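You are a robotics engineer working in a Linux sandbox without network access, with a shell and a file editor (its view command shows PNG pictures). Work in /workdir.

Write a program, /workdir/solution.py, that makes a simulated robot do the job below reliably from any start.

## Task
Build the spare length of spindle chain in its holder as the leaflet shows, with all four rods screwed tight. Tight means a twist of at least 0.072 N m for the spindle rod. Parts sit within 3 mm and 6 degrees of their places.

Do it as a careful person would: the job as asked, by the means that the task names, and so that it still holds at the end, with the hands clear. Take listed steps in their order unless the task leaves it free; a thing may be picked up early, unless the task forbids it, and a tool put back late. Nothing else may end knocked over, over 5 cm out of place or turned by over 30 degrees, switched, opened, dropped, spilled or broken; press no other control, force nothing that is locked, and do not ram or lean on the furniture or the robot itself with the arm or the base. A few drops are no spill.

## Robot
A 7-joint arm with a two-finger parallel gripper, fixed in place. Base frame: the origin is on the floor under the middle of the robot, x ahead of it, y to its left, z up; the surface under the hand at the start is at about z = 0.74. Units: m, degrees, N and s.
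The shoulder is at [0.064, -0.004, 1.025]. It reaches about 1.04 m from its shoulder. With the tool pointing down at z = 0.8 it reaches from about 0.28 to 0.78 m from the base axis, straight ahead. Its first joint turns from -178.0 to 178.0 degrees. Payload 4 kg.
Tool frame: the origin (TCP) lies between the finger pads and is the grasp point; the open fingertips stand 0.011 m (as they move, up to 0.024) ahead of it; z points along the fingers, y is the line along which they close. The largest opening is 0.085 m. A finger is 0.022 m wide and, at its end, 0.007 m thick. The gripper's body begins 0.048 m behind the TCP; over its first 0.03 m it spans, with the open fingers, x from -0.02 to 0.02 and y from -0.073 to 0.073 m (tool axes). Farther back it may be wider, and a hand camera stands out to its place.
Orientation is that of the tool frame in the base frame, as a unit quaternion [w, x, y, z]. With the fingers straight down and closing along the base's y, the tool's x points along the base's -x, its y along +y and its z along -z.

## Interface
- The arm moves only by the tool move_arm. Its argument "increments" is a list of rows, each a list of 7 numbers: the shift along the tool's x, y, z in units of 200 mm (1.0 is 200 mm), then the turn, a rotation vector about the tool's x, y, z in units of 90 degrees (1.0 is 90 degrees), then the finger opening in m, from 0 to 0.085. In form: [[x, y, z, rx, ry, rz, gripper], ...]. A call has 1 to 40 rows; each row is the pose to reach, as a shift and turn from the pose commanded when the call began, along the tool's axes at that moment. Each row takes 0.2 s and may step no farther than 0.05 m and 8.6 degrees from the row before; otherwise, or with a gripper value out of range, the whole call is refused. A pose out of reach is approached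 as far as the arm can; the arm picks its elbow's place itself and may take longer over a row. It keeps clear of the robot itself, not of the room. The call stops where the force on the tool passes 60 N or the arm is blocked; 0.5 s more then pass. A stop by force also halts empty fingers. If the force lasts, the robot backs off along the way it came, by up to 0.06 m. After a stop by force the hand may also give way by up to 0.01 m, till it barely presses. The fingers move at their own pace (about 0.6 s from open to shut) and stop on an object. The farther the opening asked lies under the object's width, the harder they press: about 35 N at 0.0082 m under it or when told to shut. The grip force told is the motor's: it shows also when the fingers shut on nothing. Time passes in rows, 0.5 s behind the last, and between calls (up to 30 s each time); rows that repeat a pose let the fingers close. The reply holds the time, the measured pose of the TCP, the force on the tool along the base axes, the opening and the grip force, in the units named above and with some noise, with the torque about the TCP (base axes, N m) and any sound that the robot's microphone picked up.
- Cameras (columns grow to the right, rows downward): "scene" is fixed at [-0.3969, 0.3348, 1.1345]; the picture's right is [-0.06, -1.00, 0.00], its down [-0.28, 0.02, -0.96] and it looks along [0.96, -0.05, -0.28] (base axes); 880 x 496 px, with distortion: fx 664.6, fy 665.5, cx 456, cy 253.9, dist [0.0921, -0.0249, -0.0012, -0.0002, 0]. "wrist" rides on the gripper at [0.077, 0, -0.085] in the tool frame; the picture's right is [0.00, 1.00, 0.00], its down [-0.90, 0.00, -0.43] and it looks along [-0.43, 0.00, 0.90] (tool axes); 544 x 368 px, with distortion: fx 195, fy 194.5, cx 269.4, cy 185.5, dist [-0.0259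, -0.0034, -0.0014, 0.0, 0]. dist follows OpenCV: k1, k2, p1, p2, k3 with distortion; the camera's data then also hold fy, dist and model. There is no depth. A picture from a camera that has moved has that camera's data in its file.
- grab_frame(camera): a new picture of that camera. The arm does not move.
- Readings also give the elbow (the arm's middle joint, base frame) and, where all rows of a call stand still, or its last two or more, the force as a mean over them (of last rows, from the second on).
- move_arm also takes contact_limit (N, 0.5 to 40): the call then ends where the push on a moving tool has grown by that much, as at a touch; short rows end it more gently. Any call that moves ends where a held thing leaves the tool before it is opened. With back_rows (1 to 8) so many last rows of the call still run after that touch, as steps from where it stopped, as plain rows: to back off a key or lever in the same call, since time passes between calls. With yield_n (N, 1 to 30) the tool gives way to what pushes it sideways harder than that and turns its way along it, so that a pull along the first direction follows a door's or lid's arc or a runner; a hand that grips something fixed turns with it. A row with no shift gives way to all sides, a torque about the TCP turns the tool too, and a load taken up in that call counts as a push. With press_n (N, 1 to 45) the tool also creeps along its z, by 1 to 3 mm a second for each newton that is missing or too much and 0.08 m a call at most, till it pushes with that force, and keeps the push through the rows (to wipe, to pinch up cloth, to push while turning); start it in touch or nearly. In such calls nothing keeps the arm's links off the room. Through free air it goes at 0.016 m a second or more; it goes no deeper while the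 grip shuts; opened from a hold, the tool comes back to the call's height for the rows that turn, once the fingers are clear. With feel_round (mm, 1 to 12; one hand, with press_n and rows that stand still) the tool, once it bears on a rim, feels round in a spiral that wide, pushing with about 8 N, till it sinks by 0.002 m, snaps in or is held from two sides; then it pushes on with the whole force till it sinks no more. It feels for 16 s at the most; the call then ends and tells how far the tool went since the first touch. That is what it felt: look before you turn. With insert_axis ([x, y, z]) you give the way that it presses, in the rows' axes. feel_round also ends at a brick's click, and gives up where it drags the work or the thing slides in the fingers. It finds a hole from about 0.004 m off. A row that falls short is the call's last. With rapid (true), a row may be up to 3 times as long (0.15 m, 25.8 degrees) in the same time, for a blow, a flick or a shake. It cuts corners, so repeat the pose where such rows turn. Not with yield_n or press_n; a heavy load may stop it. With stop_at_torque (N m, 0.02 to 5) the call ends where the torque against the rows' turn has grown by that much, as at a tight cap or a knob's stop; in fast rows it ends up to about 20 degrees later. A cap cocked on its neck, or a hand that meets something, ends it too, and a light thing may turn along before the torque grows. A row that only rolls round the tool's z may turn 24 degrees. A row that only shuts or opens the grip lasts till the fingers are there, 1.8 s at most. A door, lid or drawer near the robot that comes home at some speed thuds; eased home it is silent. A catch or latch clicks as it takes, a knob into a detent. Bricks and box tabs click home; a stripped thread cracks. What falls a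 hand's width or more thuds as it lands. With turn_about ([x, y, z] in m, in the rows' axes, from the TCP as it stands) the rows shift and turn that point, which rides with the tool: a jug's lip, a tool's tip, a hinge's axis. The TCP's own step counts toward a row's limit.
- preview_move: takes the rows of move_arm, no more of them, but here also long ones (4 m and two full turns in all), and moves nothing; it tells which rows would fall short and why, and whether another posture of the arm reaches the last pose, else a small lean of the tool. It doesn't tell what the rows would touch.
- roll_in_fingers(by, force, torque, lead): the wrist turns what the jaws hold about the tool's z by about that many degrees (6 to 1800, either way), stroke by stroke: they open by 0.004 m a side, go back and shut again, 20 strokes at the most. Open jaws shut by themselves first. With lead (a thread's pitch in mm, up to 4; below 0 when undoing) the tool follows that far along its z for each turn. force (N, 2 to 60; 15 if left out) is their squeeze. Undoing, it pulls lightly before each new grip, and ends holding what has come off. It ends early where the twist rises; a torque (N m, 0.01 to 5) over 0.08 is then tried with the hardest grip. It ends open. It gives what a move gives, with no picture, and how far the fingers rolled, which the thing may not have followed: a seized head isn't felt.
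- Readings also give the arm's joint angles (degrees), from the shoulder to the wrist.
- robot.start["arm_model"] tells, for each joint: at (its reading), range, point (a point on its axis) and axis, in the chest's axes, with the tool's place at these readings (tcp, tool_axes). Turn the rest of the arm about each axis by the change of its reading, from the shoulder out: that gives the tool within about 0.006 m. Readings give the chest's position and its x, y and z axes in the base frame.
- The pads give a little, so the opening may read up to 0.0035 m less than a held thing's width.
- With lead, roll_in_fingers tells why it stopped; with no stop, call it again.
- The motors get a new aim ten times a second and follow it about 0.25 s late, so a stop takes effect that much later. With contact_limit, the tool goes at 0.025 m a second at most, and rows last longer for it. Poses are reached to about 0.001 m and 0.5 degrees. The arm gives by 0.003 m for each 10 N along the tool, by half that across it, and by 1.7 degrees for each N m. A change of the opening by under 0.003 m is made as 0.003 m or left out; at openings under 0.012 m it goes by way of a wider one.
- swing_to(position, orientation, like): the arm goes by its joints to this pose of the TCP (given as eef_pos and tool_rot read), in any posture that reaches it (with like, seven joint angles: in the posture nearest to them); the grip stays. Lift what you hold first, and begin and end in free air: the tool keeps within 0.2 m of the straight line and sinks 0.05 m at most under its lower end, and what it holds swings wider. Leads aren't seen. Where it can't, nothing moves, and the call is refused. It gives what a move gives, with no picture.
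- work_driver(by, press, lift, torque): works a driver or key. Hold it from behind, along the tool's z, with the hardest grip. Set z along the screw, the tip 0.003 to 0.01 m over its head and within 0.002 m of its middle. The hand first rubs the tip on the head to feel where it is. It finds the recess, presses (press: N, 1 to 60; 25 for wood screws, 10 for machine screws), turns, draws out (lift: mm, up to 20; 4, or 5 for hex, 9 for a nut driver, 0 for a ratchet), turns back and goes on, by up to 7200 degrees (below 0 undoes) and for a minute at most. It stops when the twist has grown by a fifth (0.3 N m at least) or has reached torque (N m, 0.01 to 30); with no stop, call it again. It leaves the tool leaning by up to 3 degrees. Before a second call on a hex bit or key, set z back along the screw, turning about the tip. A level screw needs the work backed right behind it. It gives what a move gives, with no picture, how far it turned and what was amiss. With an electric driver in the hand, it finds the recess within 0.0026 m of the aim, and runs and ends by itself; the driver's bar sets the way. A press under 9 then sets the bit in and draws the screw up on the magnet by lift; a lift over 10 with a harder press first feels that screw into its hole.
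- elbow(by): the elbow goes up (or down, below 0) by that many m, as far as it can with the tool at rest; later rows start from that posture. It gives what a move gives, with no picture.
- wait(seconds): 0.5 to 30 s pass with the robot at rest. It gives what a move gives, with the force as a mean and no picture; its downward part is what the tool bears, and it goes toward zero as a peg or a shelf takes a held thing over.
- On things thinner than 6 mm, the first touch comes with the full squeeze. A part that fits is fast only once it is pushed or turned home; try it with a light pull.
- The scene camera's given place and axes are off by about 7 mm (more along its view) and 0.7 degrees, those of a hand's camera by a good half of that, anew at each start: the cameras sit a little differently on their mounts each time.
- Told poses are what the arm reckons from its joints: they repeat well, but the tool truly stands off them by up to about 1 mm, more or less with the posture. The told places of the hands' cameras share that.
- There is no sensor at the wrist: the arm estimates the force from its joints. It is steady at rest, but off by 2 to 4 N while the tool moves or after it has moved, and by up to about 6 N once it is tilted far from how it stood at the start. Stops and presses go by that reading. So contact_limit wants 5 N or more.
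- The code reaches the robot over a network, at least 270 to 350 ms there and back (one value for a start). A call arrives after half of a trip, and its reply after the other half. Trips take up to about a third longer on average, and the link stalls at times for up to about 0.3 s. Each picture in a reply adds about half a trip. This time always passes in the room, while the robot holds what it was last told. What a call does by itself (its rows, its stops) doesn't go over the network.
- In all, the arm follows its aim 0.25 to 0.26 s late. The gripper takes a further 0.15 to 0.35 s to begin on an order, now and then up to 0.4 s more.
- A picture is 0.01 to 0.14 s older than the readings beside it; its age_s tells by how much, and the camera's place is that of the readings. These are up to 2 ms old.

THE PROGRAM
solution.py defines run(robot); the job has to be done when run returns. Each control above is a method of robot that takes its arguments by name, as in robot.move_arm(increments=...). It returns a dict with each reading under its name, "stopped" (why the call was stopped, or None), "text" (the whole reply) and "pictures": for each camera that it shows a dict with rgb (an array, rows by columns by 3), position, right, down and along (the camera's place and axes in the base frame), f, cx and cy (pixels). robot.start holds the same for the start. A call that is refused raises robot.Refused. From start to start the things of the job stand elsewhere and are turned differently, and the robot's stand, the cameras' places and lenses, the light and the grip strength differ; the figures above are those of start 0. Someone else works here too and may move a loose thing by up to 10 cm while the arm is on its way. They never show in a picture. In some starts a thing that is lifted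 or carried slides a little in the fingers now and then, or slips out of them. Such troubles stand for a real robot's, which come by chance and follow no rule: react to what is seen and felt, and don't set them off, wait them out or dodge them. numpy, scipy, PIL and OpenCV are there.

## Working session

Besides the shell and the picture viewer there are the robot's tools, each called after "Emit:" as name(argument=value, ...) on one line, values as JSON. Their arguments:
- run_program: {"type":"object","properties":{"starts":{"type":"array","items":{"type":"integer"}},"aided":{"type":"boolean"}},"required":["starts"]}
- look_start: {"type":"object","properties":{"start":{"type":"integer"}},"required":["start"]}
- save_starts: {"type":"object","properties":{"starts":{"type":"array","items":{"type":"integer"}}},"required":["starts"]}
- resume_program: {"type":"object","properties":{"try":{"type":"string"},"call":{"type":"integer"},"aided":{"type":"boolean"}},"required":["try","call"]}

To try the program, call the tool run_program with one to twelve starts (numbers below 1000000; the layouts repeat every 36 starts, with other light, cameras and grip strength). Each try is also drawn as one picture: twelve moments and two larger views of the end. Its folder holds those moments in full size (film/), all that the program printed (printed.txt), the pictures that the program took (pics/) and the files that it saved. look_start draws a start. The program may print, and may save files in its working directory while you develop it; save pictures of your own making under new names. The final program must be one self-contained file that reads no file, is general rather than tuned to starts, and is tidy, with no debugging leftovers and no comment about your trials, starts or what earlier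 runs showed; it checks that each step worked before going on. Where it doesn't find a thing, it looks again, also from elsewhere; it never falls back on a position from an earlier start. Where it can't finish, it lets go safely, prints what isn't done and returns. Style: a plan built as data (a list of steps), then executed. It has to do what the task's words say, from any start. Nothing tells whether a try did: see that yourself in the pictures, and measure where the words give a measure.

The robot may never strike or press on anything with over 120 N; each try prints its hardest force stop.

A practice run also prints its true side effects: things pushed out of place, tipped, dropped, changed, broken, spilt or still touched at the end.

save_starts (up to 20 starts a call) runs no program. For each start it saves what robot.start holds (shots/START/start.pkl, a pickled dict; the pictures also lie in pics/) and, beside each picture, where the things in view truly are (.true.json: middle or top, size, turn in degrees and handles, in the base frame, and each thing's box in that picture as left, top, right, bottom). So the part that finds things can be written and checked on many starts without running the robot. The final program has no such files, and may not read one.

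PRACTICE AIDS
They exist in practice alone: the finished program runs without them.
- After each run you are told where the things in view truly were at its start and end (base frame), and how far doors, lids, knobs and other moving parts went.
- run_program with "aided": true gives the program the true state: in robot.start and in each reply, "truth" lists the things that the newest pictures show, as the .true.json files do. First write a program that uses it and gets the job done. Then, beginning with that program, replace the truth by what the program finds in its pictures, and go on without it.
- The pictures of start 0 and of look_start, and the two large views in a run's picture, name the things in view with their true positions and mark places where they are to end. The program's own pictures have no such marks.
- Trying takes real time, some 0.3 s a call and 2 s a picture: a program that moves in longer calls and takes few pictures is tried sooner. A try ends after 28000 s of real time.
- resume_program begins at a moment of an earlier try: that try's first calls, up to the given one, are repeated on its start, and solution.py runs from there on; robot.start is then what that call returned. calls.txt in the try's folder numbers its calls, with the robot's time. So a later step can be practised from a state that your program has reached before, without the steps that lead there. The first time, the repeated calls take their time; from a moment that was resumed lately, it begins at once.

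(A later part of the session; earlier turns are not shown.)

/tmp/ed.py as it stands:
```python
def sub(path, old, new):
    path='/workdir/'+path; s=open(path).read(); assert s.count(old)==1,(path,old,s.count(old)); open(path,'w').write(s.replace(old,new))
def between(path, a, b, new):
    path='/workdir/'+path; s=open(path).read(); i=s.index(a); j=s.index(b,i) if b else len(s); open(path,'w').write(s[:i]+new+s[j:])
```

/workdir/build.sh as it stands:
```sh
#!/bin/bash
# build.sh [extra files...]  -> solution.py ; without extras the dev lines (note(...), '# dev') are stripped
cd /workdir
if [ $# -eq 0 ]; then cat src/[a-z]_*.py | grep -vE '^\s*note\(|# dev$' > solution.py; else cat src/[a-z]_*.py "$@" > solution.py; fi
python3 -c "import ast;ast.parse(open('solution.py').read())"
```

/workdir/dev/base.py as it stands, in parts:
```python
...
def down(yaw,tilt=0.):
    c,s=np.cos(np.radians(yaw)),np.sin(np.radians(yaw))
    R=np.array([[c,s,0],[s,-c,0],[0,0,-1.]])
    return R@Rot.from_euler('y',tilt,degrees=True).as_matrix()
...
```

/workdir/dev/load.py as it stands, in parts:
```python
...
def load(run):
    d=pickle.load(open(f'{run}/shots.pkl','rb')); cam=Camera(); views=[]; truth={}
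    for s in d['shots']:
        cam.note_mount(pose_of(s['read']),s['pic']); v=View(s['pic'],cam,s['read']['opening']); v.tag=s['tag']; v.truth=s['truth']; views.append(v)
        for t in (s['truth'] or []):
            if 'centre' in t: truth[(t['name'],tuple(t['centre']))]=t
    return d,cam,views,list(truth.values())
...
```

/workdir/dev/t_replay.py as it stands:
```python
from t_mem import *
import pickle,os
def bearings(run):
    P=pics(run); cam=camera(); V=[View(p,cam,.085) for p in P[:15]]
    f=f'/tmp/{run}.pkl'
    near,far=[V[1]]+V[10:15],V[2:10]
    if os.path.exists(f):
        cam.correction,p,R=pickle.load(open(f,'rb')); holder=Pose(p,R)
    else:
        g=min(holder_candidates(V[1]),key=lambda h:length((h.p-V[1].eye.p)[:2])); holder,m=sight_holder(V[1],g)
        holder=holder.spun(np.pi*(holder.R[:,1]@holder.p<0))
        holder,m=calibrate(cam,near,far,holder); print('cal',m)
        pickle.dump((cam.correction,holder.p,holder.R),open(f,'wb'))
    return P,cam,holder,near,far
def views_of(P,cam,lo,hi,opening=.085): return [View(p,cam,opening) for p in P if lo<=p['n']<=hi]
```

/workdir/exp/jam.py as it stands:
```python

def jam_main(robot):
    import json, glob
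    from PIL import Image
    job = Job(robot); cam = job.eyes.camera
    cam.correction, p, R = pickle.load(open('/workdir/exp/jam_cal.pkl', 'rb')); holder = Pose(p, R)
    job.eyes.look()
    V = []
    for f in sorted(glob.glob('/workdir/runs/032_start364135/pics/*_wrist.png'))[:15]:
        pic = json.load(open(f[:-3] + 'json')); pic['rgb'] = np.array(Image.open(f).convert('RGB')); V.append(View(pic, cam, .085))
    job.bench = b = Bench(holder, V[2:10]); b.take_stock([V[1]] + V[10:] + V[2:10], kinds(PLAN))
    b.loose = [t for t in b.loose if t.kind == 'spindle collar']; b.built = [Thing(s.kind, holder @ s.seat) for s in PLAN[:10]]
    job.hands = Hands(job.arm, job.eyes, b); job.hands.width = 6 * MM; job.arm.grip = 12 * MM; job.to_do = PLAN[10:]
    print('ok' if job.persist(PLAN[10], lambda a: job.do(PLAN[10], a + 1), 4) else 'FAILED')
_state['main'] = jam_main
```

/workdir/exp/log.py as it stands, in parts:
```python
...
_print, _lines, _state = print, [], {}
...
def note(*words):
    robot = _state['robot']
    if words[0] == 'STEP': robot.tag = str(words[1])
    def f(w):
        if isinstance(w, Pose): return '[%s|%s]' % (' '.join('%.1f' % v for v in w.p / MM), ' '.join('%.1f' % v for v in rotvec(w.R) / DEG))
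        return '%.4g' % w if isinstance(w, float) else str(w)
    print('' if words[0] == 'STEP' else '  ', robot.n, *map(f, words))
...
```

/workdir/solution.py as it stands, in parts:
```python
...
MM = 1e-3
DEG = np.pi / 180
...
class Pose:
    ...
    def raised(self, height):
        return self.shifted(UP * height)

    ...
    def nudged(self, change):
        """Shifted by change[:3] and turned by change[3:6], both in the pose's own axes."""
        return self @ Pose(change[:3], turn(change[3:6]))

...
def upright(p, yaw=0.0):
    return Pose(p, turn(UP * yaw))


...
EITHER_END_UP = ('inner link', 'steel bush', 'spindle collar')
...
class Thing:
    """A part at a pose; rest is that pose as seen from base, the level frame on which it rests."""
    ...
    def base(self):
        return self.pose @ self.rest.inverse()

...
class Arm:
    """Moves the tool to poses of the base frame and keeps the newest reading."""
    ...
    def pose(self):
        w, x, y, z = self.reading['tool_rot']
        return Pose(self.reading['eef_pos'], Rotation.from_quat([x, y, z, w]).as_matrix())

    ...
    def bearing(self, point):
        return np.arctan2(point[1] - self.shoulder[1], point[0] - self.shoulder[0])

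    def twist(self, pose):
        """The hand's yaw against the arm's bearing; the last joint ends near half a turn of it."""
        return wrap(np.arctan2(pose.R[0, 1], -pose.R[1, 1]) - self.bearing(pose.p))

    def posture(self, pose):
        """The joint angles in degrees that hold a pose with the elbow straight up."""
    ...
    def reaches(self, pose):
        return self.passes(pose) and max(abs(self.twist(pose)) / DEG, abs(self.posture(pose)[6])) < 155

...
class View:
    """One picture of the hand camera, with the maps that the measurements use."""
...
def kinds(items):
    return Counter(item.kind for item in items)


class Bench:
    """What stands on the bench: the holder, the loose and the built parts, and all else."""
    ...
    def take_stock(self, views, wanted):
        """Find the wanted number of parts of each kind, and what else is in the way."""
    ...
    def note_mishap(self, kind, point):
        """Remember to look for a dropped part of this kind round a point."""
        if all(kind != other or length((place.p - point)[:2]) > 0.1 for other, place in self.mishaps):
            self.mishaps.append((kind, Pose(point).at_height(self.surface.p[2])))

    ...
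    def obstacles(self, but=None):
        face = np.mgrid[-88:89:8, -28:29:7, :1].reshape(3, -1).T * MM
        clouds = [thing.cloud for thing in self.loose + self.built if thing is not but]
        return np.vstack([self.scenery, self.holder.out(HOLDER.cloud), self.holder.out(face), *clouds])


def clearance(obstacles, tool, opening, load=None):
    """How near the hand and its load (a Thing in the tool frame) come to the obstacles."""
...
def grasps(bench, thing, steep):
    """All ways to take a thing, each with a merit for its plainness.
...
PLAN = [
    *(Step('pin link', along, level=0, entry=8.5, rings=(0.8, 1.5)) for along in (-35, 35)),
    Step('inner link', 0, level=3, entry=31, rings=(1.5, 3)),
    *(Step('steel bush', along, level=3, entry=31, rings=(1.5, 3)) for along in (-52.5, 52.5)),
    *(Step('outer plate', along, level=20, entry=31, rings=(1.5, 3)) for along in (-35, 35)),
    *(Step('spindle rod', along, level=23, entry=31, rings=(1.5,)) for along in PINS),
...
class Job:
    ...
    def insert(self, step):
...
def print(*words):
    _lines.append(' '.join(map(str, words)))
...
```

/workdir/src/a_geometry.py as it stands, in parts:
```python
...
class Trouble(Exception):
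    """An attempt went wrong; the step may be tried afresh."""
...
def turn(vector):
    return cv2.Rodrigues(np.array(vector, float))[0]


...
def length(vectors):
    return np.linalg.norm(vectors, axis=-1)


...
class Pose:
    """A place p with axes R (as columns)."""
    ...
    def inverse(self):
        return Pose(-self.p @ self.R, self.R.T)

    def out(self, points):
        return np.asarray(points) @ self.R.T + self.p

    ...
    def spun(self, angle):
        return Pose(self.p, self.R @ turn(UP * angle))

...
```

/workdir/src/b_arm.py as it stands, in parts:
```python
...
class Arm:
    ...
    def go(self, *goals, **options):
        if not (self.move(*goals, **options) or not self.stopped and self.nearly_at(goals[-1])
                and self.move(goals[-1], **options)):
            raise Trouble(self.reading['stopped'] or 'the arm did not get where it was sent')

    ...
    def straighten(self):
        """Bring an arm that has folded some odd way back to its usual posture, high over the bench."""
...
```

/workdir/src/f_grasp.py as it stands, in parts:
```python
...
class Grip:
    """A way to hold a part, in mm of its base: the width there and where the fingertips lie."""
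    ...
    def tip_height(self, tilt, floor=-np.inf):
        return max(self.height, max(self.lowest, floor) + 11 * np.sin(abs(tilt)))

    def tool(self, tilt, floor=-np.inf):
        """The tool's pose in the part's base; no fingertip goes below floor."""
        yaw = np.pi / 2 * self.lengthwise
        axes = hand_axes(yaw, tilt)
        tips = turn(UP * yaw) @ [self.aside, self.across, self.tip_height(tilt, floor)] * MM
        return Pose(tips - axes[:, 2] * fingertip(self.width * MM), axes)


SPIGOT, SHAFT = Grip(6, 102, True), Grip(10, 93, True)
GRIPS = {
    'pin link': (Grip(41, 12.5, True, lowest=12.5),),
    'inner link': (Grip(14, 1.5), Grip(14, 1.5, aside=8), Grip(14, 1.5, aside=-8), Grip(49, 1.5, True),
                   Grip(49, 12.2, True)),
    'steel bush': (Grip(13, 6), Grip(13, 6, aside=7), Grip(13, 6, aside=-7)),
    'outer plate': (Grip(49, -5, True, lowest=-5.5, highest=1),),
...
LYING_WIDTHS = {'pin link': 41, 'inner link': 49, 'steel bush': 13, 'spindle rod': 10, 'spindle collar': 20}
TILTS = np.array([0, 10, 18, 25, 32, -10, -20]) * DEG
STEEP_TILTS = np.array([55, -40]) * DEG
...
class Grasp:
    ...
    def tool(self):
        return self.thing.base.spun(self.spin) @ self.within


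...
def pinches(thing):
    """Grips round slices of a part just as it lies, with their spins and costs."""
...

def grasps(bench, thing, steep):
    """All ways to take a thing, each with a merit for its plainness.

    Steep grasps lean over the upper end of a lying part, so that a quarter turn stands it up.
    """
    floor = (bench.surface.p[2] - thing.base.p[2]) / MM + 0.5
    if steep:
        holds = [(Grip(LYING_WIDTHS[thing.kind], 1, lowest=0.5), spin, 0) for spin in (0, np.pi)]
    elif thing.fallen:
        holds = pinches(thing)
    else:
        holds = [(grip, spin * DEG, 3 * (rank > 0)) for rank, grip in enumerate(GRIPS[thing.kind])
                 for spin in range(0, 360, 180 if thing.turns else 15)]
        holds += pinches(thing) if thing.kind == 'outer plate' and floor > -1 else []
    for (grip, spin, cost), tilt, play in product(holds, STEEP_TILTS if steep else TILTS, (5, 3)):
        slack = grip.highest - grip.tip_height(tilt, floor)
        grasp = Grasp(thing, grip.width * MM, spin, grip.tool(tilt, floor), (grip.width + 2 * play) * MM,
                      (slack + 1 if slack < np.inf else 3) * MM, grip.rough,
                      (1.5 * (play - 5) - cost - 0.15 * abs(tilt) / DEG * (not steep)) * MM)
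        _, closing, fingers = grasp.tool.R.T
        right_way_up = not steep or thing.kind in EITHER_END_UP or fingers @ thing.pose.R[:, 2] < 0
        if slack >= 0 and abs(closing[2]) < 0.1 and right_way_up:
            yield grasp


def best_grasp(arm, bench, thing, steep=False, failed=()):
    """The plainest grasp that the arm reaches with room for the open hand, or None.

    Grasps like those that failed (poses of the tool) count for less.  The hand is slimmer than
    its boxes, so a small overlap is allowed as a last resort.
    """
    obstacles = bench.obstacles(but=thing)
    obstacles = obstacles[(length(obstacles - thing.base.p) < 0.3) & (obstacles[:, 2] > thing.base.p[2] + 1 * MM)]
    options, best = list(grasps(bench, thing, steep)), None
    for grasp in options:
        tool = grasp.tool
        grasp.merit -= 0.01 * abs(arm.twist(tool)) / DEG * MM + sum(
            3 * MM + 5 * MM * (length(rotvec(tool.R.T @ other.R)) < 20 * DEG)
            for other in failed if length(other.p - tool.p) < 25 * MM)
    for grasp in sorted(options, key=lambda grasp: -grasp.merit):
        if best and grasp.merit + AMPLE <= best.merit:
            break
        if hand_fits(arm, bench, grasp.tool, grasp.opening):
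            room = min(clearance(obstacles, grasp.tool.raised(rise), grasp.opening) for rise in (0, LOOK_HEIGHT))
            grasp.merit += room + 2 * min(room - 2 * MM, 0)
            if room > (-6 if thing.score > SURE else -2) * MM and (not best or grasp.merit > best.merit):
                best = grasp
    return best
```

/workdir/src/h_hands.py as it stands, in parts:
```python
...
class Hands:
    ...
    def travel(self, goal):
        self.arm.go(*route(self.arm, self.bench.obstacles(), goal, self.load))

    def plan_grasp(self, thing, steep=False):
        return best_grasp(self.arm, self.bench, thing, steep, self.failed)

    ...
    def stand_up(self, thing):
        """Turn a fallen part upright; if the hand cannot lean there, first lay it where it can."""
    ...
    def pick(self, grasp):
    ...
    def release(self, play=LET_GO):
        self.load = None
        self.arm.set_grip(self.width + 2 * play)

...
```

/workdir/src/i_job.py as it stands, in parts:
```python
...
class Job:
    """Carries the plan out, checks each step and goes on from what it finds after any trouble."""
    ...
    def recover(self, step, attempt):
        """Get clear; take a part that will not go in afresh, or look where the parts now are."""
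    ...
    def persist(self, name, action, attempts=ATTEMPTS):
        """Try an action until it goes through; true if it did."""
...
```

Emit:
resume_program(try="032_start364135", call=325, aided=false)

```text
start 364135: the program ran to its end; ended at 1311 s after 133 calls; force stops 0; side effects: none; picture: runs/035_start364135/film.png
truly, at the start (base frame, m): inner link middle [0.318, 0.342, 0.748], turned -90.0 degrees; pin link middle [0.413, 0.258, 0.755], turned 109.0 degrees; steel bush middle [0.473, 0.108, 0.748], turned -31.0 degrees; outer plate middle [0.348, 0.461, 0.754], turned -45.0 degrees; pin link middle [0.209, 0.397, 0.755], turned -143.0 degrees; steel bush middle [0.106, 0.368, 0.748], turned -13.0 degrees; outer plate middle [0.376, 0.486, 0.754], turned -42.0 degrees; spindle collar middle [0.262, 0.441, 0.751], turned -157.0 degrees; spindle collar middle [0.534, 0.252, 0.751], turned 125.0 degrees; spindle collar middle [0.52, 0.332, 0.751], turned 79.0 degrees; spindle collar middle [0.306, 0.232, 0.751], turned -71.0 degrees; spindle rod middle [0.585, 0.27, 0.811], turned 135.0 degrees; spindle rod middle [0.619, 0.236, 0.811], turned 135.0 degrees; spindle rod middle [0.653, 0.202, 0.811], turned 135.0 degrees; spindle rod middle [0.687, 0.168, 0.811], turned 135.0 degrees; good cover middle [0.071, 0.82, 0.863], turned -72.0 degrees
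truly, at the end (base frame, m): inner link middle [0.435, 0.322, 0.763], turned 136.0 degrees; pin link middle [0.46, 0.297, 0.767], turned 133.0 degrees; steel bush middle [0.398, 0.359, 0.763], turned 91.0 degrees; outer plate middle [0.41, 0.346, 0.773], turned -44.0 degrees; pin link middle [0.41, 0.346, 0.767], turned 136.0 degrees; steel bush middle [0.471, 0.284, 0.763], turned -116.0 degrees; outer plate middle [0.46, 0.297, 0.773], turned -46.0 degrees; spindle collar middle [0.262, 0.441, 0.751], turned -157.0 degrees; spindle collar middle [0.534, 0.252, 0.751], turned 125.0 degrees; spindle collar middle [0.52, 0.332, 0.751], turned 79.0 degrees; spindle collar middle [0.306, 0.232, 0.751], turned -71.0 degrees; spindle rod middle [0.397, 0.359, 0.841], turned 146.0 degrees; spindle rod middle [0.422, 0.334, 0.841], turned 145.0 degrees; spindle rod middle [0.448, 0.309, 0.841], turned 143.0 degrees; spindle rod middle [0.719, 0.183, 0.826], turned 132.0 degrees; sample cover middle [0.767, 0.06, 0.755], turned 45.0 degrees
truly, parts that move: brown mailer left inner wall turns from 90 (shut) to 0 (open) degrees: 0 at the start, 0 to 0 on the way, 0 at the end
spindle rod at +52.5 mm: no such part is to be seen within reach
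spindle rod at +52.5 mm: no such part is to be seen within reach
spindle rod at +52.5 mm: no such part is to be seen within reach
spindle rod at +52.5 mm: no such part is to be seen within reach
FAILED
```

```bash
cd /workdir && cut -c1-200 runs/035_start364135/log.txt | head -30; cd dev; cat > t_jam.py <<'EOF'
from t_replay import *
import solution
solution.note=lambda *w: None
d=pickle.load(open('runs/035_start364135/shots.pkl','rb'))
class R: start=d['start']
arm=Arm(R); P,cam,holder,near,far=bearings('032_start364135')
b=Bench(holder,far); b.take_stock(near+far,kinds(PLAN))
b.loose=[t for t in b.loose if t.kind=='spindle collar']; b.built=[Thing(s.kind,holder@s.seat) for s in PLAN[:10]]
b.note_mishap('spindle rod',np.array([.6864,.1679,.917]))
b.take_stock([View(s['pic'],cam,.085) for s in d['shots'][1:9]],kinds(PLAN[10:]))
rod=[t for t in b.loose if t.kind=='spindle rod'][0]; print(rod.middle,rod.pose.R[:,2],rod.score)
pickle.dump((b.scenery,rod.pose.p,rod.pose.R),open('/tmp/jam.pkl','wb'))
ob=b.obstacles(but=rod); ob=ob[ob[:,2]>rod.base.p[2]+MM]
for g in grasps(b,rod,False):
    if g.opening>15*MM:
        t=g.tool; print(round(g.spin/DEG),round(t.lean/DEG),np.round(t.R[:,2],2),arm.reaches(t),arm.reaches(t.raised(.055)),np.round(arm.posture(t)),round(arm.twist(t)/DEG),'%.1f'%(clearance(ob,t,g.opening)/MM))
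EOF
python3 t_jam.py
```

```text
 1 STEP spindle rod at +52.5 mm
   19 stray [0.7192 0.183  0.8279] [0.51 0.23 0.83] 0.8262
   19 stock False [([0.685, 0.168, 0.773], 0.86, 0, 0)]
spindle rod at +52.5 mm: no such part is to be seen within reach
 19 STEP spindle rod at +52.5 mm
   67 stray [-0.0489  0.3231  0.8844] [ 0.85 -0.31  0.43] 0.1029
   67 stock False [([0.686, 0.168, 0.772], 0.86, 0, 0)]
spindle rod at +52.5 mm: no such part is to be seen within reach
 67 STEP spindle rod at +52.5 mm
   85 stray [ 0.4908 -0.0199  0.8698] [-0.27 -0.19 -0.94] 0.2816
   85 stray [0.0393 0.364  0.7543] [0.2  0.02 0.98] 0.2647
   85 stray [0.0624 0.3357 0.7465] [0.16 0.44 0.89] 0.4426
   85 stock False [([0.685, 0.168, 0.773], 0.86, 0, 0)]
spindle rod at +52.5 mm: no such part is to be seen within reach
 85 STEP spindle rod at +52.5 mm
   133 stray [0.0219 0.2982 0.9149] [ 0.89 -0.21  0.41] 0.1281
   133 stock False [([0.685, 0.167, 0.773], 0.86, 0, 0)]
spindle rod at +52.5 mm: no such part is to be seen within reach
FAILED
[0.71923862 0.18305836 0.82787331] [0.50758197 0.23336057 0.82939941] 0.8649004060022334
90 34 [-0.51 -0.23 -0.83] False False [  18.   83.    0.    0.    5.  131. -171.] -172 12.0
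90 44 [-0.63 -0.29 -0.72] False False [  18.   86.    0.    0.    7.  138. -170.] -172 12.0
90 52 [-0.72 -0.33 -0.62] False False [  18.   88.    0.    0.    8.  144. -170.] -172 12.0
90 59 [-0.78 -0.35 -0.52] False False [  18.   90.    0.    0.   10.  149. -168.] -172 12.0
90 66 [-0.83 -0.38 -0.41] False False [  18.   92.    0.    0.   12.  154. -167.] -172 12.0
90 24 [-0.37 -0.17 -0.91] False False [  17.   81.    0.    0.    4.  123. -172.] -172 12.0
90 14 [-0.22 -0.1  -0.97] False False [  17.   79.    0.    0.    2.  115. -172.] -172 12.0
270 34 [-0.51 -0.23 -0.83] False False [ 18.  83.   0.   0.   5. 131.   9.] 8 12.0
270 24 [-0.37 -0.17 -0.91] False False [ 17.  81.   0.   0.   4. 123.   8.] 8 12.0
270 16 [-0.25 -0.12 -0.96] False False [ 17.  79.   0.   0.   3. 117.   8.] 8 12.0
270 9 [-0.14 -0.07 -0.99] False False [ 16.  78.   0.   0.   2. 111.   8.] 8 12.0
270 2 [-0.03 -0.02 -1.  ] False False [ 16.  74.   0.   7.   1. 101.   8.] 9 12.0
270 44 [-0.63 -0.29 -0.72] False False [ 18.  86.   0.   0.   7. 138.  10.] 8 12.0
270 54 [-0.74 -0.34 -0.59] False False [ 18.  88.   0.   0.   9. 145.  11.] 8 12.0
```

```bash
cd /workdir && cat > /tmp/e4.py <<'EOF'
import sys; sys.path.insert(0,'/tmp')
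from ed import *
sub('src/f_grasp.py','SPIGOT, SHAFT = Grip(6, 102, True), Grip(10, 93, True)','SPIGOT, SHAFT = Grip(6, 102, True, lowest=96), Grip(10, 93, True)')
between('src/f_grasp.py','def grasps(bench, thing, steep):','def best_grasp(','''def grasps(bench, thing, steep):
    """All ways to take a thing, each with a merit for its plainness.

    Steep grasps lean over the upper end of a lying part, so that a quarter turn stands it up.
    A rod that stands askew is taken with the fingers wide apart, since they come straight down.
    """
    floor = (bench.surface.p[2] - thing.base.p[2]) / MM + 0.5
    tilts, plays, askew = TILTS, (5, 3), thing.base.lean > 5 * DEG
    if steep:
        holds = [(Grip(LYING_WIDTHS[thing.kind], 1, lowest=0.5), spin, 0) for spin in (0, np.pi)]
        tilts = STEEP_TILTS
    elif thing.fallen:
        holds = pinches(thing)
    elif askew:
        holds = [(replace(SPIGOT, rough=True), spin * DEG, 0) for spin in range(0, 360, 15)]
        tilts, plays = np.r_[TILTS, STEEP_TILTS], (22,)
    else:
        holds = [(grip, spin * DEG, 3 * (rank > 0)) for rank, grip in enumerate(GRIPS[thing.kind])
                 for spin in range(0, 360, 180 if thing.turns else 15)]
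        holds += pinches(thing) if thing.kind == 'outer plate' and floor > -1 else []
    for (grip, spin, cost), tilt, play in product(holds, tilts, plays):
        slack = grip.highest - grip.tip_height(tilt, floor)
        grasp = Grasp(thing, grip.width * MM, spin, grip.tool(tilt, floor), (grip.width + 2 * play) * MM,
                      (slack + 1 if slack < np.inf else 3) * MM, grip.rough,
                      (1.5 * min(play - 5, 0) - cost - 0.15 * abs(tilt) / DEG * (not steep)) * MM)
        _, closing, fingers = grasp.tool.R.T
        grasp.merit -= 10 * MM * abs(closing[2])
        right_way_up = not steep or thing.kind in EITHER_END_UP or fingers @ thing.pose.R[:, 2] < 0
        if slack >= 0 and abs(closing[2]) < 0.45 and right_way_up:
            yield grasp


''')
EOF
python3 /tmp/e4.py; sed -n '/def pick/,/def fit_load/p' src/h_hands.py | grep -n "rough"; ./build.sh exp/log.py exp/jam.py; cd dev; cat > t_jam2.py <<'EOF'
from t_replay import *
import solution
solution.note=lambda *w: None
d=pickle.load(open('runs/035_start364135/shots.pkl','rb'))
class R: start=d['start']
arm=Arm(R); P,cam,holder,near,far=bearings('032_start364135')
b=Bench(holder,far)
for foot in ([.585,.27],[.685,.168],[.793,.204]):
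  for lean in (20,34):
    o=[]
    for az in range(0,360,45):
        rod=Thing('spindle rod',upright([*foot,.772],az*DEG+arm.bearing(foot)).nudged([0,0,0,0,lean*DEG,0])); g=best_grasp(arm,b,rod)
        o.append('none' if not g else '%d/%d/%.2f'%(g.tool.lean/DEG,g.within.lean/DEG,abs(g.tool.R[2,1])))
    print(foot,lean,o)
EOF
python3 t_jam2.py
```

```text
19:        give = (9 if grasp.rough else 4) * MM
25:        base = arm.pose.inverse() @ thing.base.spun(0 if grasp.rough or thing.lying else grasp.spin)
28:        if not (grasp.rough or thing.lying or thing.kind == 'spindle rod'):
[0.585, 0.27] 20 ['10/10/0.00', '10/10/0.00', '19/0/0.00', '19/0/0.00', '20/0/0.00', '19/0/0.00', '20/0/0.00', '10/10/0.00']
[0.585, 0.27] 34 ['2/32/0.00', '9/25/0.00', '34/0/0.00', '34/0/0.00', '24/10/0.00', '34/0/0.00', '34/0/0.00', '9/25/0.00']
[0.685, 0.168] 20 ['4/25/0.00', '1/18/0.00', '20/0/0.00', '19/0/0.00', '20/0/0.00', '19/0/0.00', '19/0/0.00', '1/18/0.00']
[0.685, 0.168] 34 ['20/54/0.00', '8/32/0.14', '34/0/0.00', '34/0/0.00', '24/10/0.00', '34/0/0.00', '34/0/0.00', '8/32/0.14']
[0.793, 0.204] 20 ['35/54/0.00', '22/32/0.24', '18/18/0.30', '20/0/0.00', '19/0/0.00', '19/0/0.00', '18/18/0.30', '22/32/0.24']
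[0.793, 0.204] 34 ['none', '23/54/0.14', '23/25/0.40', '34/0/0.00', '34/0/0.00', '34/0/0.00', '23/25/0.40', '23/54/0.14']
```

Emit:
resume_program(try="032_start364135", call=325, aided=false)

```text
start 364135: the program ran to its end; ended at 1481 s after 119 calls; force stops 0; side effects: none; picture: runs/036_start364135/film.png
truly, at the start (base frame, m): inner link middle [0.318, 0.342, 0.748], turned -90.0 degrees; pin link middle [0.413, 0.258, 0.755], turned 109.0 degrees; steel bush middle [0.473, 0.108, 0.748], turned -31.0 degrees; outer plate middle [0.348, 0.461, 0.754], turned -45.0 degrees; pin link middle [0.209, 0.397, 0.755], turned -143.0 degrees; steel bush middle [0.106, 0.368, 0.748], turned -13.0 degrees; outer plate middle [0.376, 0.486, 0.754], turned -42.0 degrees; spindle collar middle [0.262, 0.441, 0.751], turned -157.0 degrees; spindle collar middle [0.534, 0.252, 0.751], turned 125.0 degrees; spindle collar middle [0.52, 0.332, 0.751], turned 79.0 degrees; spindle collar middle [0.306, 0.232, 0.751], turned -71.0 degrees; spindle rod middle [0.585, 0.27, 0.811], turned 135.0 degrees; spindle rod middle [0.619, 0.236, 0.811], turned 135.0 degrees; spindle rod middle [0.653, 0.202, 0.811], turned 135.0 degrees; spindle rod middle [0.687, 0.168, 0.811], turned 135.0 degrees; good cover middle [0.071, 0.82, 0.863], turned -72.0 degrees
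truly, at the end (base frame, m): inner link middle [0.435, 0.322, 0.763], turned 136.0 degrees; pin link middle [0.46, 0.297, 0.767], turned 135.0 degrees; steel bush middle [0.397, 0.359, 0.763], turned 91.0 degrees; outer plate middle [0.409, 0.346, 0.773], turned -44.0 degrees; pin link middle [0.41, 0.347, 0.767], turned 136.0 degrees; steel bush middle [0.472, 0.285, 0.763], turned -115.0 degrees; outer plate middle [0.46, 0.298, 0.773], turned -44.0 degrees; spindle collar middle [0.262, 0.441, 0.751], turned -157.0 degrees; spindle collar middle [0.534, 0.252, 0.751], turned 125.0 degrees; spindle collar middle [0.52, 0.332, 0.751], turned 79.0 degrees; spindle collar middle [0.306, 0.232, 0.751], turned -71.0 degrees; spindle rod middle [0.397, 0.359, 0.841], turned 146.0 degrees; spindle rod middle [0.422, 0.334, 0.841], turned 145.0 degrees; spindle rod middle [0.447, 0.31, 0.841], turned 145.0 degrees; spindle rod middle [0.472, 0.285, 0.841], turned 76.0 degrees; leaflet middle [0.588, 0.596, 0.873], turned -42.0 degrees
truly, parts that move: brown mailer left inner wall turns from 90 (shut) to 0 (open) degrees: 0 at the start, 0 to 0 on the way, 0 at the end
spindle rod at +52.5 mm: the spindle rod has been moved to open mat and has to be found again
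ok
```

```bash
cd /workdir && cut -c1-170 runs/036_start364135/log.txt | head -50
```

```text
 1 STEP spindle rod at +52.5 mm
   19 stray [0.7191 0.183  0.8276] [0.5  0.23 0.83] 0.8228
   19 stock False [([0.685, 0.168, 0.772], 0.87, 0, 0)]
   21 look [0.2 -0.2 0.0|-0.0 -0.0 0.0] 0.9798 6 21 4 9
   25 reach False [1.2 0.9 -0.2|0.1 -0.2 0.1] 3.038
   26 grip 0.0067 42.6
   29 put [0.47803848 0.42545776 0.85995823] [1.3 0.0 0.6|0.1 0.2 -0.0] 55 -75
spindle rod at +52.5 mm: the spindle rod has been moved to open mat and has to be found again
 32 STEP spindle rod at +52.5 mm
  ! 37 swing_to None [] [70.6, -0.7, 25.4, 90.7, 0.1, 89.9, 0.0]
   83 stray [0.4949 0.4151 0.8082] [-0. -0.  1.] 0.9058
   83 stock False [([0.495, 0.415, 0.742], 0.93, 0, 0)]
   85 look [-0.1 0.1 0.0|-0.0 -0.0 0.0] 0.9902 6 0 12 7
   88 reach False [-0.1 0.0 0.2|0.0 -0.0 0.2] -0.01328
   89 grip 0.0067 43
   92 load [0.2 -0.3 0.0|0.0 -0.9 -0.0] 0.7778
   92 holder [0.0 0.2 0.0|0.0 0.0 -0.1] 1
   94 touch True [1.0 0.0 -1.1|-0.2 0.1 0.0]
   95 load [-0.2 -0.1 0.0|0.0 -0.2 0.0] 0.7778
   96 holder [0.1 0.2 0.0|0.0 0.0 -0.1] 0.9925
   101 touch True [0.8 0.9 2.4|0.2 0.1 0.0]
   105 roll [0.4701 0.2842 0.906 ] -174.4 ['fingers rolled: 930.0']
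   106 roll [0.4706 0.284  0.9057] -175.4 ['fingers rolled: 900.0']
   107 roll [0.4706 0.2836 0.9051] -105.4 ['fingers rolled: 323.0', 'stopped: the twist at the wrist rose to the torque asked for']
   113 roll [0.4713 0.2845 0.8929] -7.7 ['fingers rolled: 2.0', 'stopped: the twist at the wrist rose to the torque asked for']
   117 touch True [0.6 0.3 1.1|-0.1 0.2 0.2]
   117 press -0.4028 0
ok
```

```bash
cd /workdir && cat > exp/rod_drops.py <<'EOF'

def _hook(s, name, kw):
    r = getattr(s.r, name)(**kw)
    if name == 'grab_frame':
        s.seen.update({tuple(t['centre']): t['tilt'] for t in r.get('truth') or [] if t['name'] == 'spindle rod'})
    return r
def drop_main(robot):
    robot.seen = {}
    job = Job(robot)
    job.persist('bearings', job.get_bearings, 3)
    arm, hands, bench = job.arm, job.hands, job.bench
    rng = np.random.default_rng(int(abs(bench.holder.p[0]) * 1e6))
    step, kind = PLAN[7], 'spindle rod'
    for target, level_ in (([.135, .0703], 0), ([0, 0], 0), ([.15, .0703], 0)):
        note('STEP', target)
        try:
            arm.straighten()
            hands.pick(hands.plan_grasp(min((t for t in bench.loose if t.kind == kind and t.base.p[2] > bench.surface.p[2] + .003), key=lambda t: length(t.middle - bench.holder.p))))
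            aim = bench.surface.out([*target, 0]); ob = bench.obstacles(); options = []
            for far, az in product(rng.permutation([.035, .05, .065, .08]) + .02 * (target[0] == 0), rng.permutation([60, 90, 120, -60, -90, -120])):
                foot = upright(aim, bench.holder.yaw + az * DEG) @ Pose([-far, 0, .003], turn([0, 14 * DEG, 0]))
                for spin in np.arange(0, 360, 90) * DEG:
                    tool = foot.spun(spin) @ hands.load.pose.inverse()
                    if arm.reaches(tool) and arm.reaches(tool.raised(.05)) and clearance(ob, tool, .04, hands.load) > 4 * MM and abs(tool.R[2, 1]) < .1:
                        options.append(tool)
            hands.travel(options[0].raised(.04)); arm.go(options[0])
            hands.release(12 * MM); robot.wait(seconds=1.5)
        except (Trouble, IndexError) as trouble:
            print('set-up failed', trouble); break
        def again(attempt):
            robot.seen = {}
            before = [t for t in bench.loose if t.kind == kind]
            job.recover(step, attempt + 1)
            print('true', [(c, t) for c, t in robot.seen.items() if t > 3])
            if not hands.load:
                rods = [t for t in bench.loose if t.kind == kind]
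                odd = [t for t in rods if t.fallen or t.base.lean > 5 * DEG]
                print('found', len(rods), [(np.round(t.middle, 3).tolist(), round(np.degrees(np.arccos(t.pose.R[2, 2]))), t.propped) for t in odd])
                if len(rods) < 4:
                    raise Trouble('not found')
                if odd:
                    hands.stand_up(odd[0])
        print('RECOVERED' if job.persist(kind, again, 5) else 'LOST')
_state['main'], _state['hook'] = drop_main, _hook
EOF
sed -i 's/\[-14:\]/[-30:]/' exp/log.py; ./build.sh exp/log.py exp/rod_drops.py
```

```text
(no output)
```

Emit:
run_program(starts=[1,4,9,14], aided=true)

```text
start 1: the program ran to its end; ended at 577 s after 241 calls; force stops 0; side effects: none; picture: runs/037_start1/film.png
truly, at the start (base frame, m): inner link middle [0.479, 0.373, 0.748], turned 10.0 degrees; pin link middle [0.538, 0.317, 0.755], turned 77.0 degrees; steel bush middle [0.262, 0.216, 0.748], turned -68.0 degrees; outer plate middle [0.394, 0.437, 0.754], turned -46.0 degrees; pin link middle [0.305, 0.479, 0.755], turned -106.0 degrees; steel bush middle [0.513, 0.114, 0.748], turned -53.0 degrees; outer plate middle [0.416, 0.458, 0.754], turned -45.0 degrees; spindle collar middle [0.648, -0.018, 0.751], turned -118.0 degrees; spindle collar middle [0.337, 0.299, 0.751], turned -5.0 degrees; spindle collar middle [0.607, 0.314, 0.751], turned -77.0 degrees; spindle collar middle [0.63, 0.038, 0.751], turned 98.0 degrees; spindle rod middle [0.621, 0.235, 0.811], turned 135.0 degrees; spindle rod middle [0.655, 0.201, 0.811], turned 135.0 degrees; spindle rod middle [0.689, 0.167, 0.811], turned 135.0 degrees; spindle rod middle [0.723, 0.133, 0.811], turned 135.0 degrees
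truly, at the end (base frame, m): inner link middle [0.479, 0.373, 0.748], turned 10.0 degrees; pin link middle [0.538, 0.317, 0.755], turned 77.0 degrees; steel bush middle [0.262, 0.216, 0.748], turned -68.0 degrees; outer plate middle [0.394, 0.437, 0.754], turned -46.0 degrees; pin link middle [0.305, 0.479, 0.755], turned -106.0 degrees; steel bush middle [0.513, 0.114, 0.748], turned -53.0 degrees; outer plate middle [0.416, 0.458, 0.754], turned -45.0 degrees; spindle collar middle [0.648, -0.018, 0.751], turned -118.0 degrees; spindle collar middle [0.337, 0.299, 0.751], turned -5.0 degrees; spindle collar middle [0.607, 0.314, 0.751], turned -77.0 degrees; spindle collar middle [0.63, 0.038, 0.751], turned 98.0 degrees; spindle rod middle [0.417, 0.177, 0.806], turned 74.0 degrees; spindle rod middle [0.47, 0.289, 0.766], turned -52.0 degrees; spindle rod middle [0.689, 0.166, 0.812], turned 135.0 degrees; spindle rod middle [0.723, 0.133, 0.811], turned 135.0 degrees; sample cover middle [0.803, 0.025, 0.755], turned 45.0 degrees
truly, parts that move: brown mailer left inner wall turns from 90 (shut) to 0 (open) degrees: 0 at the start, 0 to 0 on the way, 0 at the end
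true [((0.61, 0.185, 0.77), 69)]
found 4 [([0.61, 0.186, 0.772], 69, True)]
spindle rod: the spindle rod has been moved to open mat and has to be found again
true [((0.375, 0.216, 0.746), 91)]
found 4 [([0.374, 0.216, 0.746], 92, False)]
RECOVERED
true [((0.47, 0.289, 0.766), 90)]
found 4 []
RECOVERED
set-up failed the part slipped out of the fingers

start 4: the program ran to its end; ended at 378 s after 172 calls; force stops 0; side effects: none; picture: runs/037_start4/film.png
truly, at the start (base frame, m): inner link middle [0.325, 0.556, 0.748], turned 91.0 degrees; pin link middle [0.342, 0.266, 0.755], turned 177.0 degrees; steel bush middle [0.314, 0.383, 0.748], turned 27.0 degrees; outer plate middle [0.472, 0.43, 0.754], turned -90.0 degrees; pin link middle [0.465, 0.516, 0.755], turned 154.0 degrees; steel bush middle [0.541, 0.259, 0.748], turned 165.0 degrees; outer plate middle [0.508, 0.429, 0.754], turned -85.0 degrees; spindle collar middle [0.482, 0.274, 0.751], turned 87.0 degrees; spindle collar middle [0.283, 0.112, 0.751], turned -30.0 degrees; spindle collar middle [0.631, -0.003, 0.751], turned 175.0 degrees; spindle collar middle [0.391, 0.228, 0.751], turned 153.0 degrees; spindle rod middle [0.505, 0.127, 0.811], turned 90.0 degrees; spindle rod middle [0.505, 0.079, 0.811], turned 90.0 degrees; spindle rod middle [0.505, 0.031, 0.811], turned 90.0 degrees; spindle rod middle [0.505, -0.017, 0.811], turned 90.0 degrees; leaflet middle [0.745, 0.314, 0.873], turned -83.0 degrees
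truly, at the end (base frame, m): inner link middle [0.325, 0.556, 0.748], turned 91.0 degrees; pin link middle [0.342, 0.266, 0.755], turned 177.0 degrees; steel bush middle [0.314, 0.383, 0.748], turned 27.0 degrees; outer plate middle [0.472, 0.43, 0.754], turned -90.0 degrees; pin link middle [0.465, 0.516, 0.755], turned 154.0 degrees; steel bush middle [0.541, 0.259, 0.748], turned 165.0 degrees; outer plate middle [0.508, 0.429, 0.754], turned -85.0 degrees; spindle collar middle [0.482, 0.274, 0.751], turned 87.0 degrees; spindle collar middle [0.283, 0.112, 0.751], turned -30.0 degrees; spindle collar middle [0.631, -0.003, 0.751], turned 175.0 degrees; spindle collar middle [0.391, 0.228, 0.751], turned 153.0 degrees; spindle rod middle [0.577, 0.326, 0.806], turned -159.0 degrees; spindle rod middle [0.505, 0.08, 0.812], turned 88.0 degrees; spindle rod middle [0.505, 0.031, 0.811], turned 90.0 degrees; spindle rod middle [0.505, -0.017, 0.811], turned 90.0 degrees; sample cover middle [0.485, -0.15, 0.755], turned 0.0 degrees
truly, parts that move: brown mailer left inner wall turns from 90 (shut) to 0 (open) degrees: 0 at the start, 0 to 0 on the way, 0 at the end; brown mailer left front ear turns from 90 (shut) to 0 (open) degrees: -0 at the start, -0 to -0 on the way, -0 at the end
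true [((0.558, 0.098, 0.766), 73)]
found 4 [([0.557, 0.099, 0.767], 73, True)]
spindle rod: the spindle rod has been moved to open mat and has to be found again
true [((0.329, 0.18, 0.746), 91)]
found 4 [([0.328, 0.18, 0.746], 92, False)]
RECOVERED
set-up failed the part slipped out of the fingers

start 9: the program ran to its end; ended at 1681 s after 697 calls; force stops 0; side effects: none; picture: runs/037_start9/film.png
truly, at the start (base frame, m): inner link middle [0.265, 0.386, 0.748], turned -2.0 degrees; pin link middle [0.216, 0.455, 0.755], turned -96.0 degrees; steel bush middle [0.408, 0.3, 0.748], turned 10.0 degrees; outer plate middle [0.351, 0.531, 0.754], turned -50.0 degrees; pin link middle [0.381, 0.728, 0.755], turned -25.0 degrees; steel bush middle [0.298, 0.444, 0.748], turned -68.0 degrees; outer plate middle [0.381, 0.562, 0.754], turned -48.0 degrees; spindle collar middle [0.703, 0.19, 0.751], turned -162.0 degrees; spindle collar middle [0.345, 0.423, 0.751], turned -147.0 degrees; spindle collar middle [0.455, 0.288, 0.751], turned 73.0 degrees; spindle collar middle [0.374, 0.27, 0.751], turned 67.0 degrees; spindle rod middle [0.585, 0.341, 0.811], turned 135.0 degrees; spindle rod middle [0.619, 0.307, 0.811], turned 135.0 degrees; spindle rod middle [0.653, 0.273, 0.811], turned 135.0 degrees; spindle rod middle [0.687, 0.239, 0.811], turned 135.0 degrees; sample cover middle [0.767, 0.131, 0.755], turned 45.0 degrees
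truly, at the end (base frame, m): inner link middle [0.265, 0.386, 0.748], turned -2.0 degrees; pin link middle [0.216, 0.455, 0.755], turned -96.0 degrees; steel bush middle [0.408, 0.3, 0.748], turned 10.0 degrees; outer plate middle [0.351, 0.531, 0.754], turned -50.0 degrees; pin link middle [0.381, 0.728, 0.755], turned -25.0 degrees; steel bush middle [0.298, 0.444, 0.748], turned -68.0 degrees; outer plate middle [0.381, 0.562, 0.754], turned -48.0 degrees; spindle collar middle [0.703, 0.19, 0.751], turned -162.0 degrees; spindle collar middle [0.345, 0.423, 0.751], turned -147.0 degrees; spindle collar middle [0.455, 0.288, 0.751], turned 73.0 degrees; spindle collar middle [0.374, 0.27, 0.751], turned 67.0 degrees; spindle rod middle [0.54, 0.441, 0.806], turned 150.0 degrees; spindle rod middle [0.397, 0.427, 0.766], turned 148.0 degrees; spindle rod middle [0.653, 0.339, 0.769], turned 88.0 degrees; spindle rod middle [0.687, 0.239, 0.811], turned 135.0 degrees; leaflet middle [0.71, 0.531, 0.873], turned -34.0 degrees
truly, parts that move: brown mailer left inner wall turns from 90 (shut) to 0 (open) degrees: 0 at the start, 0 to 0 on the way, 0 at the end
spindle rod: the spindle rod is no longer where it was
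true [((0.397, 0.427, 0.766), 90)]
found 3 []
spindle rod: not found
true [((0.397, 0.427, 0.766), 90)]
found 4 [([0.402, 0.391, 0.746], 92, False)]
spindle rod: the spindle rod is no longer where it was
true [((0.397, 0.427, 0.766), 90)]
found 4 [([0.402, 0.391, 0.746], 92, False)]
spindle rod: the spindle rod is no longer where it was
true [((0.397, 0.427, 0.766), 90)]
found 4 [([0.402, 0.391, 0.746], 92, False)]
spindle rod: the spindle rod is no longer where it was
LOST
true [((0.397, 0.427, 0.766), 90), ((0.653, 0.339, 0.769), 70)]
found 4 [([0.402, 0.391, 0.746], 92, False), ([0.653, 0.339, 0.77], 70, True)]
spindle rod: the spindle rod is no longer where it was
true [((0.397, 0.427, 0.766), 90), ((0.653, 0.339, 0.769), 70)]
found 3 [([0.653, 0.339, 0.77], 70, True)]
spindle rod: not found
true [((0.397, 0.427, 0.766), 90), ((0.653, 0.339, 0.769), 70)]
found 4 [([0.402, 0.392, 0.746], 92, False), ([0.653, 0.34, 0.77], 70, True)]
spindle rod: the spindle rod is no longer where it was
true [((0.397, 0.427, 0.766), 90), ((0.653, 0.339, 0.769), 70)]
found 3 [([0.653, 0.339, 0.77], 70, True)]
spindle rod: not found
true [((0.397, 0.427, 0.766), 90), ((0.653, 0.339, 0.769), 70)]
found 4 [([0.402, 0.391, 0.746], 92, False), ([0.653, 0.339, 0.77], 70, True)]
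spindle rod: the spindle rod is no longer where it was
LOST

start 14: the program ran to its end; ended at 959 s after 449 calls; force stops 0; side effects: ch rod is still touched; picture: runs/037_start14/film.png
truly, at the start (base frame, m): inner link middle [0.466, 0.612, 0.748], turned 39.0 degrees; pin link middle [0.278, 0.747, 0.755], turned 170.0 degrees; steel bush middle [0.107, 0.549, 0.748], turned -116.0 degrees; outer plate middle [0.347, 0.607, 0.754], turned -44.0 degrees; pin link middle [0.246, 0.374, 0.755], turned -81.0 degrees; steel bush middle [0.342, 0.492, 0.748], turned -156.0 degrees; outer plate middle [0.38, 0.635, 0.754], turned -45.0 degrees; spindle collar middle [0.618, 0.25, 0.751], turned -121.0 degrees; spindle collar middle [0.546, 0.246, 0.751], turned 25.0 degrees; spindle collar middle [0.351, 0.37, 0.751], turned 50.0 degrees; spindle collar middle [0.386, 0.436, 0.751], turned 67.0 degrees; spindle rod middle [0.585, 0.412, 0.811], turned 135.0 degrees; spindle rod middle [0.619, 0.378, 0.811], turned 135.0 degrees; spindle rod middle [0.653, 0.344, 0.811], turned 135.0 degrees; spindle rod middle [0.687, 0.31, 0.811], turned 135.0 degrees
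truly, at the end (base frame, m): inner link middle [0.466, 0.612, 0.748], turned 39.0 degrees; pin link middle [0.278, 0.747, 0.755], turned 170.0 degrees; steel bush middle [0.107, 0.549, 0.748], turned -116.0 degrees; outer plate middle [0.347, 0.607, 0.754], turned -44.0 degrees; pin link middle [0.246, 0.374, 0.755], turned -81.0 degrees; steel bush middle [0.342, 0.492, 0.748], turned -156.0 degrees; outer plate middle [0.38, 0.635, 0.754], turned -45.0 degrees; spindle collar middle [0.618, 0.25, 0.751], turned -121.0 degrees; spindle collar middle [0.546, 0.246, 0.751], turned 25.0 degrees; spindle collar middle [0.351, 0.37, 0.751], turned 50.0 degrees; spindle collar middle [0.386, 0.436, 0.751], turned 67.0 degrees; spindle rod middle [0.518, 0.535, 0.806], turned 171.0 degrees; spindle rod middle [0.428, 0.331, 0.806], turned 94.0 degrees; spindle rod middle [0.339, 0.155, 1.099], turned 56.0 degrees; spindle rod middle [0.687, 0.31, 0.811], turned 135.0 degrees
truly, parts that move: brown mailer left inner wall turns from 90 (shut) to 0 (open) degrees: 0 at the start, 0 to 0 on the way, 0 at the end
true [((0.635, 0.416, 0.772), 68)]
found 4 [([0.634, 0.416, 0.772], 68, True)]
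spindle rod: the spindle rod has been moved to open mat and has to be found again
true [((0.523, 0.538, 0.746), 91)]
found 4 [([0.522, 0.538, 0.746], 92, False)]
RECOVERED
true [((0.425, 0.436, 0.763), 76)]
found 4 [([0.425, 0.437, 0.764], 75, True)]
spindle rod: the spindle rod has been moved to open mat and has to be found again
true [((0.432, 0.314, 0.746), 91)]
found 4 [([0.432, 0.315, 0.746], 92, False)]
RECOVERED
true [((0.566, 0.374, 0.771), 68)]
found 4 [([0.566, 0.374, 0.771], 68, True)]
spindle rod: the spindle rod has been moved to open mat and has to be found again
true [((0.264, 0.463, 0.746), 91)]
found 4 [([0.263, 0.463, 0.746], 92, False)]
spindle rod: the arm did not get where it was sent
spindle rod: it found no way there; nothing moved
spindle rod: it found no way there; nothing moved
spindle rod: it found no way there; nothing moved
LOST
```

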